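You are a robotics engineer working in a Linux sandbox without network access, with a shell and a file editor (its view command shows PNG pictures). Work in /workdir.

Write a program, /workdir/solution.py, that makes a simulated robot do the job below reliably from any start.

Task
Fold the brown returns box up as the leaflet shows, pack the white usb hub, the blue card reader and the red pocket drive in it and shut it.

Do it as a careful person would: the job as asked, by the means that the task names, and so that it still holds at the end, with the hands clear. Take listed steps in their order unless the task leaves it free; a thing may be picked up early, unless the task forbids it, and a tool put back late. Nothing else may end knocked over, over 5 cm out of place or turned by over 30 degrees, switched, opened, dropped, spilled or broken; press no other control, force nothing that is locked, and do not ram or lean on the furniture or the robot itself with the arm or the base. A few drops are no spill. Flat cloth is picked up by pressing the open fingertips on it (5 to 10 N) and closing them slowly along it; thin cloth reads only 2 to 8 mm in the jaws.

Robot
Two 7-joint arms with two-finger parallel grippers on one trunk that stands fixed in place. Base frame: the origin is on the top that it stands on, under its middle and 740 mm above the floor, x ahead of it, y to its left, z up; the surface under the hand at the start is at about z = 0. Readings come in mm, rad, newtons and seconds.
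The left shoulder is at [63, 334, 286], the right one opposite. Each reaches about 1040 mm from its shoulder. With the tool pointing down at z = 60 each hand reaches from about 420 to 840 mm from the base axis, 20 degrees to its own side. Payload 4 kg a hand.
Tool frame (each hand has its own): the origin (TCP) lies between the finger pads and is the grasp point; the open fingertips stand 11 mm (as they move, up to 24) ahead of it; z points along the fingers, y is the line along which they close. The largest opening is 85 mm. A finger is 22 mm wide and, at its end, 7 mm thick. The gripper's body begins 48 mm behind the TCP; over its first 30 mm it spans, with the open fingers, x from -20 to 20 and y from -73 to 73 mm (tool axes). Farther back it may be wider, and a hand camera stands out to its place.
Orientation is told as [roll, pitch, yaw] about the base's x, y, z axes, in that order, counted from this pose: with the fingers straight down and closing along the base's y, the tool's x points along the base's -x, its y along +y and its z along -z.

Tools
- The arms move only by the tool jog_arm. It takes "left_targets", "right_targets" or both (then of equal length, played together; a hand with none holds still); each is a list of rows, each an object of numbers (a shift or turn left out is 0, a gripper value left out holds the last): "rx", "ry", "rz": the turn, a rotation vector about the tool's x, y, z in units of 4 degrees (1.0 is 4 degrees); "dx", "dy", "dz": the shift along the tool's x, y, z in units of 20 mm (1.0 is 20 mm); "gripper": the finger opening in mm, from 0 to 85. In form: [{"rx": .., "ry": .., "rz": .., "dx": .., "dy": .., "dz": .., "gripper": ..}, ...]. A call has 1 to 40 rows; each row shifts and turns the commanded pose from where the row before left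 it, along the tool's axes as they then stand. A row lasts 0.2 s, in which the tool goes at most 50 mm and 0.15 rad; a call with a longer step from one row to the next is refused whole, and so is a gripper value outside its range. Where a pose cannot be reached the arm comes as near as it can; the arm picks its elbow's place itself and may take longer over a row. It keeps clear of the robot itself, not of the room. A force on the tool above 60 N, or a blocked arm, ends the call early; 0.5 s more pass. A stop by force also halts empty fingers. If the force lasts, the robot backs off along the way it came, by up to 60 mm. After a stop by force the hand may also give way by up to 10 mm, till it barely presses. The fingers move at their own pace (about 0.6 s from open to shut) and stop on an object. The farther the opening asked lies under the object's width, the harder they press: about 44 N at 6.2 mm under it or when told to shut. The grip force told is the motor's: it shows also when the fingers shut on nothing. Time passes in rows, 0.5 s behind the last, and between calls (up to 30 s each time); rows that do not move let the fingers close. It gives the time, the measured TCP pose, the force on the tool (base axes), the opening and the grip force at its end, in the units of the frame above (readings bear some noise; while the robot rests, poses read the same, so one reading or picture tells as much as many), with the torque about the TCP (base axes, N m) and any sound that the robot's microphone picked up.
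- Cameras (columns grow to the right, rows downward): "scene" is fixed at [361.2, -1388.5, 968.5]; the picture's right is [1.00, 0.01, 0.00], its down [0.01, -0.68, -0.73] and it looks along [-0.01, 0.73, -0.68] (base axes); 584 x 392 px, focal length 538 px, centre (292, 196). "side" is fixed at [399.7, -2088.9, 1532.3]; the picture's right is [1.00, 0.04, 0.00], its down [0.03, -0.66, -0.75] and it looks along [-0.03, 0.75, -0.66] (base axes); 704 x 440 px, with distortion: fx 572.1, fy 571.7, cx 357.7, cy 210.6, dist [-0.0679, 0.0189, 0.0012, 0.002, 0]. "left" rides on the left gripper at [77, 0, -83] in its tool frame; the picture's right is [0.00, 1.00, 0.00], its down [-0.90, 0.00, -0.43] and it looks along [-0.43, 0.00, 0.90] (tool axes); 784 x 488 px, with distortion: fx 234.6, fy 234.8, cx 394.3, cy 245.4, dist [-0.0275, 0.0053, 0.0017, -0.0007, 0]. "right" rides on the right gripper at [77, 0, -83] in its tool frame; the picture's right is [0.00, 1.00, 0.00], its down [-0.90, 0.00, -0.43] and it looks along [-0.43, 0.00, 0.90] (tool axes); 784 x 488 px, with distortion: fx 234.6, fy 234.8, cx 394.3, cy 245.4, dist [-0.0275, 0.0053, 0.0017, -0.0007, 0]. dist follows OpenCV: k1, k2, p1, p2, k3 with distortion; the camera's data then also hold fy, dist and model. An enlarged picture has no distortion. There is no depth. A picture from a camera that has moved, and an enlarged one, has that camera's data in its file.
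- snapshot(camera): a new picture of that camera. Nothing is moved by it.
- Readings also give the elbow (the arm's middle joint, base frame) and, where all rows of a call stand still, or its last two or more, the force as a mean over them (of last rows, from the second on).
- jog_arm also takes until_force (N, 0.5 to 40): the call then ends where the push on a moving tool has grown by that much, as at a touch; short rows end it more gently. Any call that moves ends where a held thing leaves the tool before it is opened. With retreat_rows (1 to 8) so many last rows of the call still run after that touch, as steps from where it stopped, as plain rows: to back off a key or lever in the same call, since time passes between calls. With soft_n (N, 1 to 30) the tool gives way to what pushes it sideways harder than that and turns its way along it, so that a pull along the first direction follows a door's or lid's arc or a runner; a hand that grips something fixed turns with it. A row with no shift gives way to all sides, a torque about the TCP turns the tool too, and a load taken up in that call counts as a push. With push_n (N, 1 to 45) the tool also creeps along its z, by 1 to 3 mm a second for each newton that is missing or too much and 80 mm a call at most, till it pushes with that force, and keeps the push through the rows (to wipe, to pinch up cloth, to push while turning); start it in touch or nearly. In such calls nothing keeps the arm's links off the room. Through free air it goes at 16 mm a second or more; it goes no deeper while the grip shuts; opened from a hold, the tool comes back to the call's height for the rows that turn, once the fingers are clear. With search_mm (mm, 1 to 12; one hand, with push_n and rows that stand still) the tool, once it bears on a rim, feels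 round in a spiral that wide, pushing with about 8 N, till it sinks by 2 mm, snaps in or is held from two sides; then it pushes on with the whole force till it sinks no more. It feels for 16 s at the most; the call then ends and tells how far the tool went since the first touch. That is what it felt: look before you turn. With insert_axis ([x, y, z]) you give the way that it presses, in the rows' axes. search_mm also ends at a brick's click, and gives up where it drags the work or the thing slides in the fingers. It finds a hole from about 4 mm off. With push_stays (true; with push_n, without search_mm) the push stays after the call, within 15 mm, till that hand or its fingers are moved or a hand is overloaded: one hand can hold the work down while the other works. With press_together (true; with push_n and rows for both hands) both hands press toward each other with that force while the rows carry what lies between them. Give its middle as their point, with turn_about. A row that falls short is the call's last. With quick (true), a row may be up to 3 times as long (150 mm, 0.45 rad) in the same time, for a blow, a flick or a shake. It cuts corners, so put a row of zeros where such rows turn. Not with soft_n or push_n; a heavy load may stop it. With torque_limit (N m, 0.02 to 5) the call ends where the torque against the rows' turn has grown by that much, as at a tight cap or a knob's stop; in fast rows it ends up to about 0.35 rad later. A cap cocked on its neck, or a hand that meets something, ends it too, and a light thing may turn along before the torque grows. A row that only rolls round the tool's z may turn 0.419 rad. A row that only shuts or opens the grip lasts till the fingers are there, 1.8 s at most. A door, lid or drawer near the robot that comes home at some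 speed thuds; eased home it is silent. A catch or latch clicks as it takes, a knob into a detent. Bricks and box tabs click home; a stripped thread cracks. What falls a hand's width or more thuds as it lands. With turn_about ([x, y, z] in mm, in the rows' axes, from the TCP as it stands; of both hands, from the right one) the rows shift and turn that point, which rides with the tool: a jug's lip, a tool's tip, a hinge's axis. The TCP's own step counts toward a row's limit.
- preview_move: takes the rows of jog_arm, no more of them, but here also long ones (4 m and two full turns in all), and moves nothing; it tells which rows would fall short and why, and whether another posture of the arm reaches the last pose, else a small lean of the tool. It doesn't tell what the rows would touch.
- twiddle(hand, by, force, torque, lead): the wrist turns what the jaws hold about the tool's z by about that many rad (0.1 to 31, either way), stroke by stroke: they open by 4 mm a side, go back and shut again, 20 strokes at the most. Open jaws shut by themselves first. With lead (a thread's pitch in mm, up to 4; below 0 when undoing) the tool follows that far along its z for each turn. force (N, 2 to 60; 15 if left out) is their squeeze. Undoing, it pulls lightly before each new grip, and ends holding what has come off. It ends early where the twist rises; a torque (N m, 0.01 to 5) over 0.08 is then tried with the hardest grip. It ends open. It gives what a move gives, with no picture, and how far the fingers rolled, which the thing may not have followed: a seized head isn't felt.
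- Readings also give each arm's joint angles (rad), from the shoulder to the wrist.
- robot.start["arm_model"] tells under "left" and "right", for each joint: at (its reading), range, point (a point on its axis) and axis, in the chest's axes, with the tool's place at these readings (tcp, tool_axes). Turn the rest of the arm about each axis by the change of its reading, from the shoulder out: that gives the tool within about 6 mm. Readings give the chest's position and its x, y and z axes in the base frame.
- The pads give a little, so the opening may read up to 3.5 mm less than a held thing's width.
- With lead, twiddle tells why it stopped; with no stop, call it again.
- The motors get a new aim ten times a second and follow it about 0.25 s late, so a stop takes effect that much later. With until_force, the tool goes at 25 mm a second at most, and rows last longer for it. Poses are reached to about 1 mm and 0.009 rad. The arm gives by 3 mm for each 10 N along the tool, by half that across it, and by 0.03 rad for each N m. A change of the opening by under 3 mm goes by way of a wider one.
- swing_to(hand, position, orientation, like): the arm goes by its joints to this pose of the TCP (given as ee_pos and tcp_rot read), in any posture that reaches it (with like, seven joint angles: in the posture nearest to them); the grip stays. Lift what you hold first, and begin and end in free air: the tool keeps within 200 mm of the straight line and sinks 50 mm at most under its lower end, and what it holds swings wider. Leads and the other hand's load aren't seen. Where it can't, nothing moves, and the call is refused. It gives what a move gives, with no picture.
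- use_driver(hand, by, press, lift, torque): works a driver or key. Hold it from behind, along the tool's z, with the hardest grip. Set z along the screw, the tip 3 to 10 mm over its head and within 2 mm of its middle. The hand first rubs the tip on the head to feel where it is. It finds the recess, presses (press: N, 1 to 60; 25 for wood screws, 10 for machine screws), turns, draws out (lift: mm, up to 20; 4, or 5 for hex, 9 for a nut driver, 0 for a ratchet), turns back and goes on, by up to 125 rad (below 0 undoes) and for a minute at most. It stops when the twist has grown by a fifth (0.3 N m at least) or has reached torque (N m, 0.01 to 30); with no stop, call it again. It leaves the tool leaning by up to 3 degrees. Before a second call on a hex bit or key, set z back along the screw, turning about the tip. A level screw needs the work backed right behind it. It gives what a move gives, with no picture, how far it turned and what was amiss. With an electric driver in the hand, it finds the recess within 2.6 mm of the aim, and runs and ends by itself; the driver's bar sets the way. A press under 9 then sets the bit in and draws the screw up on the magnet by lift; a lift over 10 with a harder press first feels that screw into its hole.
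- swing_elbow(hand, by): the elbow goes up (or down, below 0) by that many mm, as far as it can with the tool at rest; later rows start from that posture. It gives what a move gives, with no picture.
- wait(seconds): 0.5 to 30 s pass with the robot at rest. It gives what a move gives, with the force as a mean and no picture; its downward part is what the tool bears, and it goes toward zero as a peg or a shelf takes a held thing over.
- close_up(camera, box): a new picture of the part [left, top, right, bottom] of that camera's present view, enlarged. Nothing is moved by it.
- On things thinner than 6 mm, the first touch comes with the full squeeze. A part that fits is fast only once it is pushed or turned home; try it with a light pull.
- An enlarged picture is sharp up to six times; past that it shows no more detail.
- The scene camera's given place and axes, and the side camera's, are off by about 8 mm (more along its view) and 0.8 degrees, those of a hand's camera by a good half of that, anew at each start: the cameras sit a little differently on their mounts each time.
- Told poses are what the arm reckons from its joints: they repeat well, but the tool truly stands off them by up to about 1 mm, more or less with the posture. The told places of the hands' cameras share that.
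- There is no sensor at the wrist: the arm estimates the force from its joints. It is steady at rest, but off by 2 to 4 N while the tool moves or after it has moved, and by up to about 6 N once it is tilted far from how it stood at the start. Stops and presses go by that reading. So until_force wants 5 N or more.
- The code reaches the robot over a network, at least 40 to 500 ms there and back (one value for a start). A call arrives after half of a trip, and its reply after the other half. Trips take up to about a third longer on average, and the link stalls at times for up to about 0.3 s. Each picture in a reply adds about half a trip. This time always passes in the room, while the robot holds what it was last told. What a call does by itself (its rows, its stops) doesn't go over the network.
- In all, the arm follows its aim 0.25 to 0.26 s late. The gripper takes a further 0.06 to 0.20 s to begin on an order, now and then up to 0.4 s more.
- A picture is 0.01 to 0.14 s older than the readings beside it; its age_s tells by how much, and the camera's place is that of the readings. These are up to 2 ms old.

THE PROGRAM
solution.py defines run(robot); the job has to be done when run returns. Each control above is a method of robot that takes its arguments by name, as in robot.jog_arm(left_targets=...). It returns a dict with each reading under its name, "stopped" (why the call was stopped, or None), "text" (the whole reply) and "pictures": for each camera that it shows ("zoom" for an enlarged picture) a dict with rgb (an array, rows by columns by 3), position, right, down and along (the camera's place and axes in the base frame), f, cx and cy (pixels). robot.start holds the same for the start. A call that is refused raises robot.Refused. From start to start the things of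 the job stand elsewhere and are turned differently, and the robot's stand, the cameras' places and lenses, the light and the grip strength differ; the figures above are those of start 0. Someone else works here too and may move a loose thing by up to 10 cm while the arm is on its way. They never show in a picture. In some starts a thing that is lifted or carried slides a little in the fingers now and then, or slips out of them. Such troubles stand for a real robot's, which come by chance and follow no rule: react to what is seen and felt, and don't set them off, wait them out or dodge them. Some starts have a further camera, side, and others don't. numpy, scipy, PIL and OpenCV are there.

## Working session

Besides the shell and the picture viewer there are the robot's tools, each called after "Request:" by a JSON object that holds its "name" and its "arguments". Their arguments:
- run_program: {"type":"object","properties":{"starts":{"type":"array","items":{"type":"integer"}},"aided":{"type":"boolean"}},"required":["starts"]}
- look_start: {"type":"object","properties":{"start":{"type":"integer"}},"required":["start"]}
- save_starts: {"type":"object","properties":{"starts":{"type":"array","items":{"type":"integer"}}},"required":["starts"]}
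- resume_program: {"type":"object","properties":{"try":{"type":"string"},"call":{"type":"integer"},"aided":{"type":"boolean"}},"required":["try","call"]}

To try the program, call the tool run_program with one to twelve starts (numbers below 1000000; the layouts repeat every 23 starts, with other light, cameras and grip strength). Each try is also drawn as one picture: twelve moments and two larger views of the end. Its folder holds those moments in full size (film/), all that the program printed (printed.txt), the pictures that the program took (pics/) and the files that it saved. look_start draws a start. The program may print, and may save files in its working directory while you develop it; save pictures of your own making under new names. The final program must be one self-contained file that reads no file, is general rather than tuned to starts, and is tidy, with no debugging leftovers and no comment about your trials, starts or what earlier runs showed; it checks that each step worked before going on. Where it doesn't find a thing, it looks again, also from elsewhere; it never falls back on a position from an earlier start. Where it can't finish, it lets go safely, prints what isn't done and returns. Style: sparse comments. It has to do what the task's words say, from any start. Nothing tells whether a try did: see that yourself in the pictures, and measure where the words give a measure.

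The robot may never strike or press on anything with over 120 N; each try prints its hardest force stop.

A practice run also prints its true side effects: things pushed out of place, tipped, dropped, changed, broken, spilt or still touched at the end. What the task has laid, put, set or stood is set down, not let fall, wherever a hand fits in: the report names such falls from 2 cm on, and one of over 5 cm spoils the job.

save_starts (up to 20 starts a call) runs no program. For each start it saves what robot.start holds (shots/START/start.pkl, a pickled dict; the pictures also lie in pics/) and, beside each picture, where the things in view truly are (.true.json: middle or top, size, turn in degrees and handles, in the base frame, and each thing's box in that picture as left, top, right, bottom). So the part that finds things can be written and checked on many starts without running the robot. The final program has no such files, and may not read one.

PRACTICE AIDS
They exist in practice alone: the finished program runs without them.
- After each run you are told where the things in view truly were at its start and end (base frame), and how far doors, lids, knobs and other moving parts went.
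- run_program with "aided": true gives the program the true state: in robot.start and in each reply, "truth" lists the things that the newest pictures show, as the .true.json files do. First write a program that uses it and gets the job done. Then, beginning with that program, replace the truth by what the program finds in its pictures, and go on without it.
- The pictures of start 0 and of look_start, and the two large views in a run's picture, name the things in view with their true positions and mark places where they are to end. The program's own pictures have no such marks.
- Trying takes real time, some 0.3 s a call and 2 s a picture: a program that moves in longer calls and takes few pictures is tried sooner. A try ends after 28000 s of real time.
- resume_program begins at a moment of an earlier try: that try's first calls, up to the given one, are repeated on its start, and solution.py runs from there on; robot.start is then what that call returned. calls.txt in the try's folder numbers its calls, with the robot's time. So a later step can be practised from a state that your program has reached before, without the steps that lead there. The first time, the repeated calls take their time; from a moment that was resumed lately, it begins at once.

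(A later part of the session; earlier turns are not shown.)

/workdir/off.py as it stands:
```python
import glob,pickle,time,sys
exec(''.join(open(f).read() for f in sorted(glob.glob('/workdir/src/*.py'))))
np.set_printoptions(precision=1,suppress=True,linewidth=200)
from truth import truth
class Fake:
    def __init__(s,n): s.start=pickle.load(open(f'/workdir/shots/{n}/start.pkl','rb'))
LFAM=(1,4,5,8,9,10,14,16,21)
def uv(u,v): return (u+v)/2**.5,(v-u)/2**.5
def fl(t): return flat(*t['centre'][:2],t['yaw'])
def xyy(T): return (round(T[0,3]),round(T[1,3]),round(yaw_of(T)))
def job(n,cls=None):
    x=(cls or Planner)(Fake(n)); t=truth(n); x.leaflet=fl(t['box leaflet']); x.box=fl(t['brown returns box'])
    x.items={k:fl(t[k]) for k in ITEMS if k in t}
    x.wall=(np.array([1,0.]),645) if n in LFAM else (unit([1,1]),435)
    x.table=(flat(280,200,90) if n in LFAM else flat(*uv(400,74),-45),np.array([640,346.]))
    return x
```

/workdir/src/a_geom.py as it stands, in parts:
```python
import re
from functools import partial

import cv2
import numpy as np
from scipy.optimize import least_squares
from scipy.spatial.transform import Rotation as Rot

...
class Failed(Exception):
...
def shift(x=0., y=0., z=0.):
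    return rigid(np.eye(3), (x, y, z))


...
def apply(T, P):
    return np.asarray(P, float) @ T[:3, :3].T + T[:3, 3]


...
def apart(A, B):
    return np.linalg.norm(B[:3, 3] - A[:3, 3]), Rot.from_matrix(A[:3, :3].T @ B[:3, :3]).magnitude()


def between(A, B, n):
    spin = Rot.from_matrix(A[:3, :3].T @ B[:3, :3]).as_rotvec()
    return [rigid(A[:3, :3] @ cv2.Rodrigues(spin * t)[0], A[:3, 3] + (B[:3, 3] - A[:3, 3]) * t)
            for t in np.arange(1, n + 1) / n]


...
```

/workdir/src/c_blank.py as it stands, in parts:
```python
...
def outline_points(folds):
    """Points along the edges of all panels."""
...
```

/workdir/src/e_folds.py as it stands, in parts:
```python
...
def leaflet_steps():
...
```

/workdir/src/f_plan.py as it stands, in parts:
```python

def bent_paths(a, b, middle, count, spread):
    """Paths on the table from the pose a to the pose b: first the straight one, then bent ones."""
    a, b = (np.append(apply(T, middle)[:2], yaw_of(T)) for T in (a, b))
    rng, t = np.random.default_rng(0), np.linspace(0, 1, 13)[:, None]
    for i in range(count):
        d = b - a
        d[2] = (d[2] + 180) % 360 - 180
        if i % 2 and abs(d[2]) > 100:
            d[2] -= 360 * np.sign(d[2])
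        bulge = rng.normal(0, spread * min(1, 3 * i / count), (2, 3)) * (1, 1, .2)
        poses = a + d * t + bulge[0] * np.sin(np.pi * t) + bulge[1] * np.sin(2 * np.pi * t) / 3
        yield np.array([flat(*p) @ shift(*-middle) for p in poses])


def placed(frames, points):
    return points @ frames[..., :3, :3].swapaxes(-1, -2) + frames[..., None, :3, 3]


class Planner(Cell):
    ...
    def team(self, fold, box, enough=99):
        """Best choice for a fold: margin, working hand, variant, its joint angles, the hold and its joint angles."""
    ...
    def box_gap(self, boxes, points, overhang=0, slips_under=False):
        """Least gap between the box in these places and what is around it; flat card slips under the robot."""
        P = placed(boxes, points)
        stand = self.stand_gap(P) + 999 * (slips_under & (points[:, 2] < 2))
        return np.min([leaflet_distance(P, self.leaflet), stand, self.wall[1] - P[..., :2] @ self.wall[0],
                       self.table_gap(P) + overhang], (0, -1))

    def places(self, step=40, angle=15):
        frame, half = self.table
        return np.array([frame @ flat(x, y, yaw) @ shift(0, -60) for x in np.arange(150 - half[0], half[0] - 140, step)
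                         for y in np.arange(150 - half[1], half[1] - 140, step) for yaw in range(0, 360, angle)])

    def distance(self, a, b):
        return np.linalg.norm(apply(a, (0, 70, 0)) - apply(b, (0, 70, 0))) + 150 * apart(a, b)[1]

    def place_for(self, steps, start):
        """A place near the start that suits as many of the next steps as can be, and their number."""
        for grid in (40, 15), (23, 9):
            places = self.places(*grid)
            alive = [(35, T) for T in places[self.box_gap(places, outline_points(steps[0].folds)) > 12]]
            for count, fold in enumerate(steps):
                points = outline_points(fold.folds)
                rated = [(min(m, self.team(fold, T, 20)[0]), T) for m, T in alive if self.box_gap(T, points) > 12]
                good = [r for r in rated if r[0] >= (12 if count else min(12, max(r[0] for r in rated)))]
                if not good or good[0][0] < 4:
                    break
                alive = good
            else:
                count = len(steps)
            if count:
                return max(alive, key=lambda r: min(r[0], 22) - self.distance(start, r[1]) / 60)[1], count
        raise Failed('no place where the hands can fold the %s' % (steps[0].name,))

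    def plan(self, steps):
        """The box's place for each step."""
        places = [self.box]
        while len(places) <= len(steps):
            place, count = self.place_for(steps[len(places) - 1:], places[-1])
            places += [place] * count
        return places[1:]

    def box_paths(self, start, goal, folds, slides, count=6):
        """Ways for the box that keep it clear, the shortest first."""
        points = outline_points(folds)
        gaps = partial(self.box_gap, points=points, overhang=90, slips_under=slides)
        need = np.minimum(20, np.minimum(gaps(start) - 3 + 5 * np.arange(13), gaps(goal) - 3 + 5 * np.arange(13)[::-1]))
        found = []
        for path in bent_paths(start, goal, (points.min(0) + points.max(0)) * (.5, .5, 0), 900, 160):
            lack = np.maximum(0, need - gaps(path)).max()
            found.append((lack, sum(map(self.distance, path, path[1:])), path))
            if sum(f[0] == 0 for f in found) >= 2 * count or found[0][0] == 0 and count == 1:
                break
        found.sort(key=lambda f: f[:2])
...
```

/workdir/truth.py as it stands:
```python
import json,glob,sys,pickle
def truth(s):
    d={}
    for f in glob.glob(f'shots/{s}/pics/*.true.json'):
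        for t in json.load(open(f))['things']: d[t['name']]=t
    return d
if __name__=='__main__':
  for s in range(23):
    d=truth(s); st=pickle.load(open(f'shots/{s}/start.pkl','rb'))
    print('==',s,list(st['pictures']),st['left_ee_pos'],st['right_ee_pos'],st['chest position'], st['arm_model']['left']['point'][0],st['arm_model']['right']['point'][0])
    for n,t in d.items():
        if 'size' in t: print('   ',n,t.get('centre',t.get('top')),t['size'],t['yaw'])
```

View /workdir/lay.png

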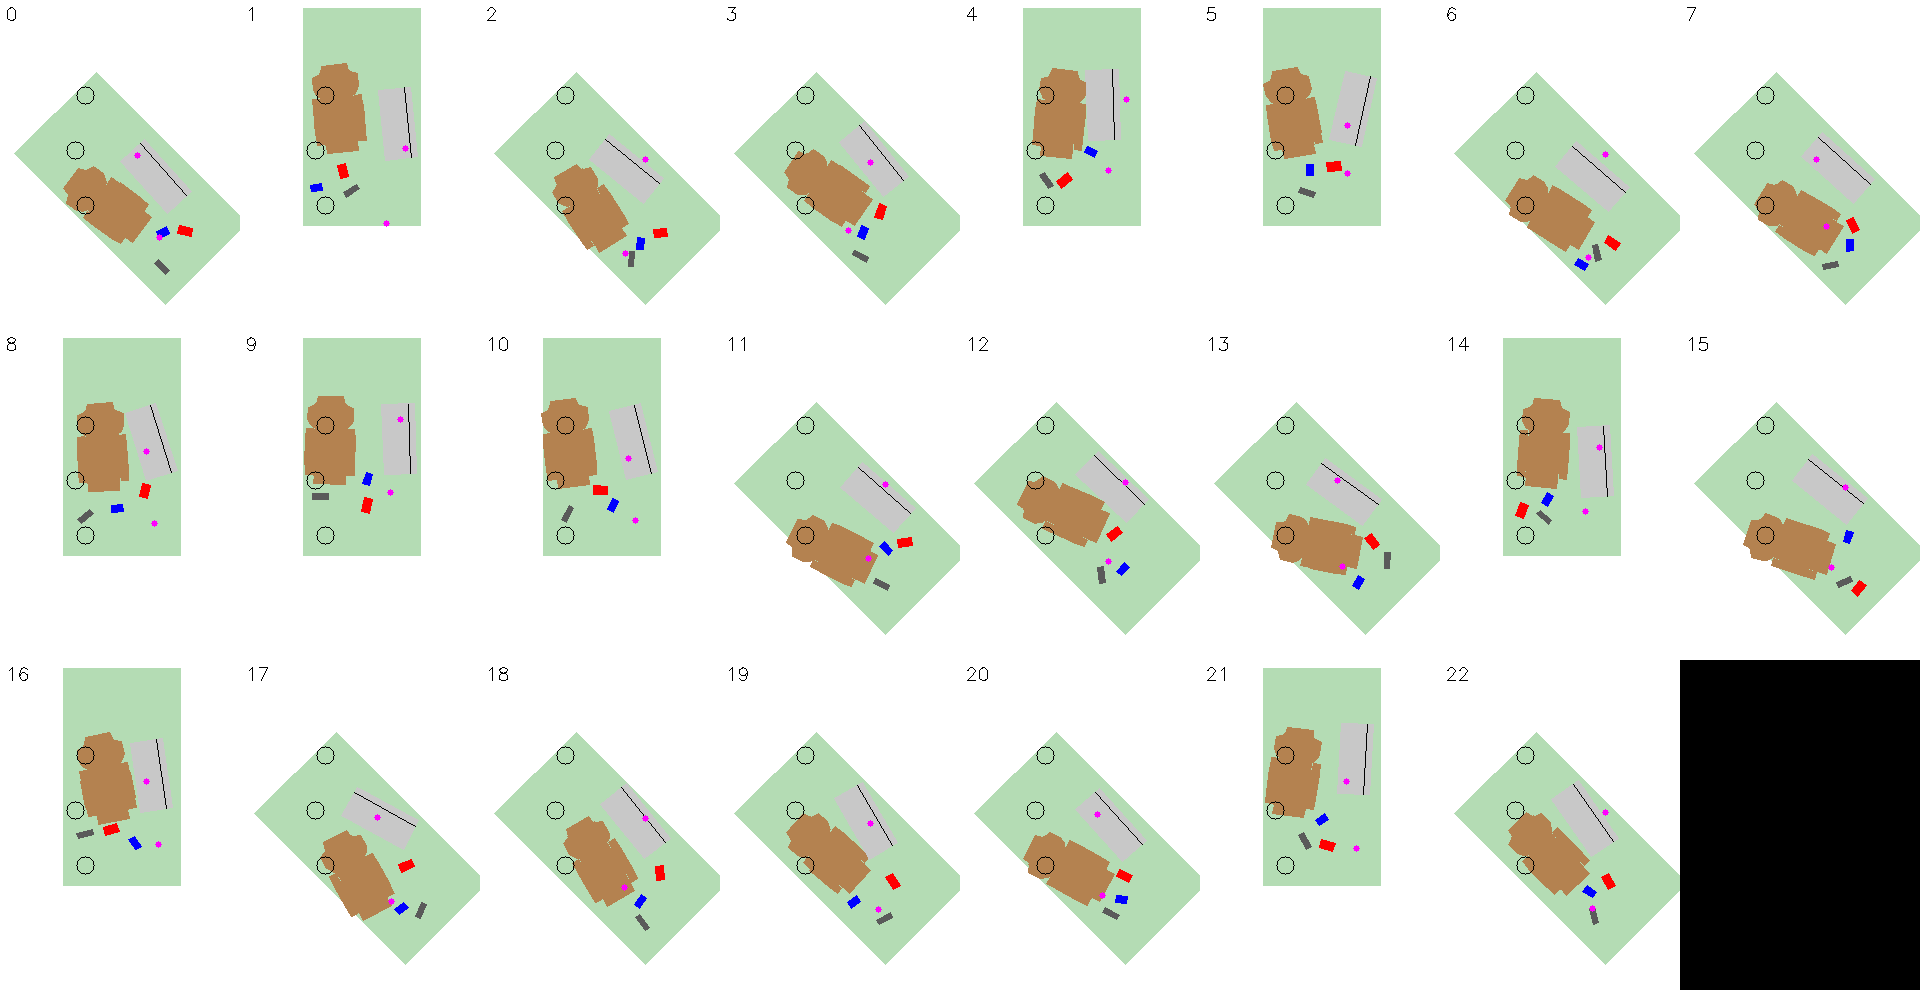

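```bash
cd /workdir && python3 - <<'E'
s=open('src/f_plan.py').read()
a=s.index('def bent_paths'); b=s.index('def placed(')
s=s[:a]+s[b:]
a=s.index('    def places(self')
s=s[:a]+'''    def distance(self, a, b):
        return np.linalg.norm(apply(a, MIDDLE) - apply(b, MIDDLE)) + 150 * apart(a, b)[1]

    def spread(self, start, folds):
        """Places all over the table, the last being the start; the cost of the way to each, and its forerunner."""
        frame, half = self.table
        axes = [np.arange(130 - h, h - 129, 20.) for h in half] + [np.arange(0, 360, 7.5)]
        grid = np.stack(np.meshgrid(*axes, indexing='ij'), -1)
        x, y, yaw = grid.reshape(-1, 3).T
        places = np.tile(np.eye(4), (len(x), 1, 1))
        places[:, :3, :3], places[:, 0, 3], places[:, 1, 3] = Rot.from_euler('z', yaw[:, None], True).as_matrix(), x, y
        places = np.concatenate([frame @ places @ shift(*-MIDDLE), [start]])
        points = outline_points(folds)
        gap = np.concatenate([self.box_gap(part, points, 90, True) for part in np.array_split(places, 100)])
        toll = 1 + (np.maximum(0, 32 - gap) / 10) ** 3
        index, edges = np.arange(len(x)).reshape(grid.shape[:3]), []
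        for step in list(product((-1, 0, 1), repeat=3))[14:]:
            inside = tuple(slice(max(0, -d), n - max(0, d)) for d, n in zip(step[:2], index.shape))
            a, b = index[inside].ravel(), np.roll(index, np.negative(step), (0, 1, 2))[inside].ravel()
            edges.append((a, b, 20 * np.linalg.norm(step) * np.maximum(toll[a], toll[b])))
        near = np.linalg.norm(placed(places[:-1], np.array([(0, -150, 0), (0, 280, 0)])) -
                              apply(start, [(0, -150, 0), (0, 280, 0)]), axis=-1).max(1)
        first = np.argsort(near)[:20]
        edges.append((first * 0 + len(x), first, 1 + near[first] * toll[first]))
        a, b, weight = map(np.concatenate, zip(*edges))
        return places, *dijkstra(coo_matrix((weight, (a, b)), (len(places),) * 2).tocsr(), False, len(x), True)

    def box_path(self, start, goal, folds):
        """A clear way for the box, in steps of 30 mm or less."""
        places, _, before = self.spread(start, folds)
        i = np.argmin(np.linalg.norm((places - goal)[:, :2] * (200, 200, 0, 1), axis=(1, 2)))
        path, points = [goal], outline_points(folds)
        while i >= 0:
            path.insert(0, places[i])
            i = before[i]
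        gap = self.box_gap(np.array(path), points, 90, True)
        way, i = [start], 0
        while i < len(path) - 1:
            for j in range(len(path) - 1, i, -1):
                steps = 1 + int(self.distance(path[i], path[j]) / 30)
                part = np.array(between(path[i] @ shift(*MIDDLE), path[j] @ shift(*MIDDLE), steps)) @ shift(*-MIDDLE)
                along = np.interp(np.linspace(i, j, steps + 1)[1:], range(len(gap)), gap)
                if (self.box_gap(part, points, 90, True) > np.minimum(along - 4, 28)).all():
                    break
            way, i = way + list(part), j
        return np.array(way)

    def place_for(self, steps, start):
        """A place near the start that suits many of the next steps, and their number."""
        places, costs, _ = self.spread(start, steps[0].folds)
        some = np.nonzero(costs < 6000)[0]
        some = np.random.default_rng(0).permutation(some[self.box_gap(places[some], outline_points(steps[0].folds)) > 12])
        outlines, best = [outline_points(fold.folds) for fold in steps], (-np.inf,)

        def rating(i):
            least, result = 35, (-np.inf,)
            for count, (fold, points) in enumerate(zip(steps, outlines), 1):
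                least = min(least, self.team(fold, places[i], 22)[0] if self.box_gap(places[i], points) > 12 else 0)
                if least < 4:
                    break
                result = max(result, (250 * count + np.interp(least, (4, 12, 22), (-900, 0, 300)) - costs[i] / 2, i, count))
            return result

        for begin in range(0, len(some), 500):
            best = max(best, *map(rating, some[begin:begin + 500]))
            if best[0] > -np.inf:
                break
        if best[0] == -np.inf:
            raise Failed('no place where the hands can fold the %s' % (steps[0].name,))
        tried = set(some[:begin + 500])
        while True:
            near = np.linalg.norm((places[some] - places[best[1]])[:, :2] * (150, 150, 0, 1), axis=(1, 2))
            fresh = set(some[np.argsort(near)[:20]]) - tried
            if not fresh:
                return places[best[1]], best[2]
            best, tried = max(best, *map(rating, fresh)), tried | fresh

    def plan(self, steps):
        """The box's place for each step."""
        places = [self.box]
        while len(places) <= len(steps):
            place, count = self.place_for(steps[len(places) - 1:], places[-1])
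            places += [place] * count
        return places[1:]
'''
s=s.replace('\n\ndef placed(','\n\nMIDDLE = np.array([0., 60., 0.])\n\n\ndef placed(',1)
open('src/f_plan.py','w').write(s)
s=open('src/a_geom.py').read()
s=s.replace('from functools import partial\n','from functools import partial\nfrom itertools import product\n').replace('from scipy.spatial','from scipy.sparse import coo_matrix\nfrom scipy.sparse.csgraph import dijkstra\nfrom scipy.spatial')
open('src/a_geom.py','w').write(s)
E
head -12 src/f_plan.py
cat > t.py <<'E'
from off import *
t=time.time(); steps=leaflet_steps()
for n in map(int,sys.argv[1:]):
    x=job(n); t=time.time()
    try: P=x.plan(steps)
    except Failed as e: print(n,e); continue
    print(n,'%.0fs'%(time.time()-t),end=' '); last=x.box; out=[]
    for k,(f,p) in enumerate(zip(steps,P)):
        if p is not last:
            w=x.box_path(last,p,f.folds); out.append((k,w))
            print(' | %.0f g%.0f'%(sum(map(x.distance,w,w[1:])),x.box_gap(w,outline_points(f.folds),90,True).min()),xyy(p),end=' ')
        last=p; b=x.team(f,p); print('%d%s'%(b[0],b[1][0]),end=' ')
    print(flush=True); pickle.dump((P,out),open(f'/tmp/plan{n}.pkl','wb'))
E
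export OMP_NUM_THREADS=1; (timeout 500 python3 t.py 0 22 > /tmp/o1 2>&1 & timeout 500 python3 t.py 1 4 > /tmp/o2 2>&1; wait); cat /tmp/o1 /tmp/o2
```

```text
MIDDLE = np.array([0., 60., 0.])


def placed(frames, points):
    return points @ frames[..., :3, :3].swapaxes(-1, -2) + frames[..., None, :3, 3]


class Planner(Cell):
    """Finds where the box has to lie for the hands to get at it, and how it gets there."""

0 76s  | 281 g48 (410, -537, 38) 33r 32r 33r 35r 35r 13r 22r 35r 32r 20l  | 897 g22 (294, -321, -157) 29r 34r 32r 31r 
22 103s  | 284 g27 (430, -518, 45) 35r 29r 33r 35r 35r 20r 23r 35r 31r 29l  | 605 g29 (294, -321, -157) 29r 34r 32r 31r 
1 94s  | 387 g20 (272, -148, 15) 7l 20l 35r 10l 35l 22l 13r 17r 12r 24l  | 172 g35 (324, -289, 7) 28l 35l 32l 34l 
4 121s  | 694 g0 (391, -233, 68) 35r 19r 33r 35r 35l 33l  | 84 g39 (344, -227, 52) 30r 26r 35r 33r  | 119 g87 (326, -302, 30) 17l 23r 32l 23l 
```

```bash
cd /workdir && export OMP_NUM_THREADS=1; (nohup python3 t.py 5 8 9 10 14 16 21 2 3 > /tmp/o1 2>&1 &) ; (nohup python3 t.py 12 6 7 11 13 15 17 18 19 20 > /tmp/o2 2>&1 &) ; ls runs/033_start3/pics | head -40; ls pics | head; cat mont.py; cat v
```

```text
000_left.json
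000_left.png
000_right.json
000_right.png
000_scene.json
000_scene.png
000_side.json
000_side.png
002_right.json
002_right.png
003_zoom.json
003_zoom.png
010_right.json
010_right.png
011_zoom.json
011_zoom.png
015_right.json
015_right.png
016_zoom.json
016_zoom.png
import sys
from PIL import Image, ImageDraw
def mont(out,files,cols=2,size=None):
    ims=[Image.open(f).convert('RGB') for f in files]
    w,h=size or (max(i.size[0] for i in ims),max(i.size[1] for i in ims))
    rows=(len(ims)+cols-1)//cols
    W=Image.new('RGB',(w*cols,h*rows))
    for k,(i,f) in enumerate(zip(ims,files)):
        s=min(w/i.size[0],h/i.size[1])
        if size: i=i.resize((int(i.size[0]*s),int(i.size[1]*s)),Image.LANCZOS)
        ImageDraw.Draw(i).text((3,3),f.split('/')[-1],fill=(255,255,0))
        W.paste(i,(w*(k%cols),h*(k//cols)))
    W.save(out)
if __name__=='__main__':
    a=sys.argv
    size=None
    if 'x' in a[3] and a[3][0].isdigit() and '.' not in a[3]:
        size=tuple(map(int,a[3].split('x'))); files=a[4:]
    else: files=a[3:]
    mont(a[1],files,int(a[2]),size)cat: v: Is a directory
```

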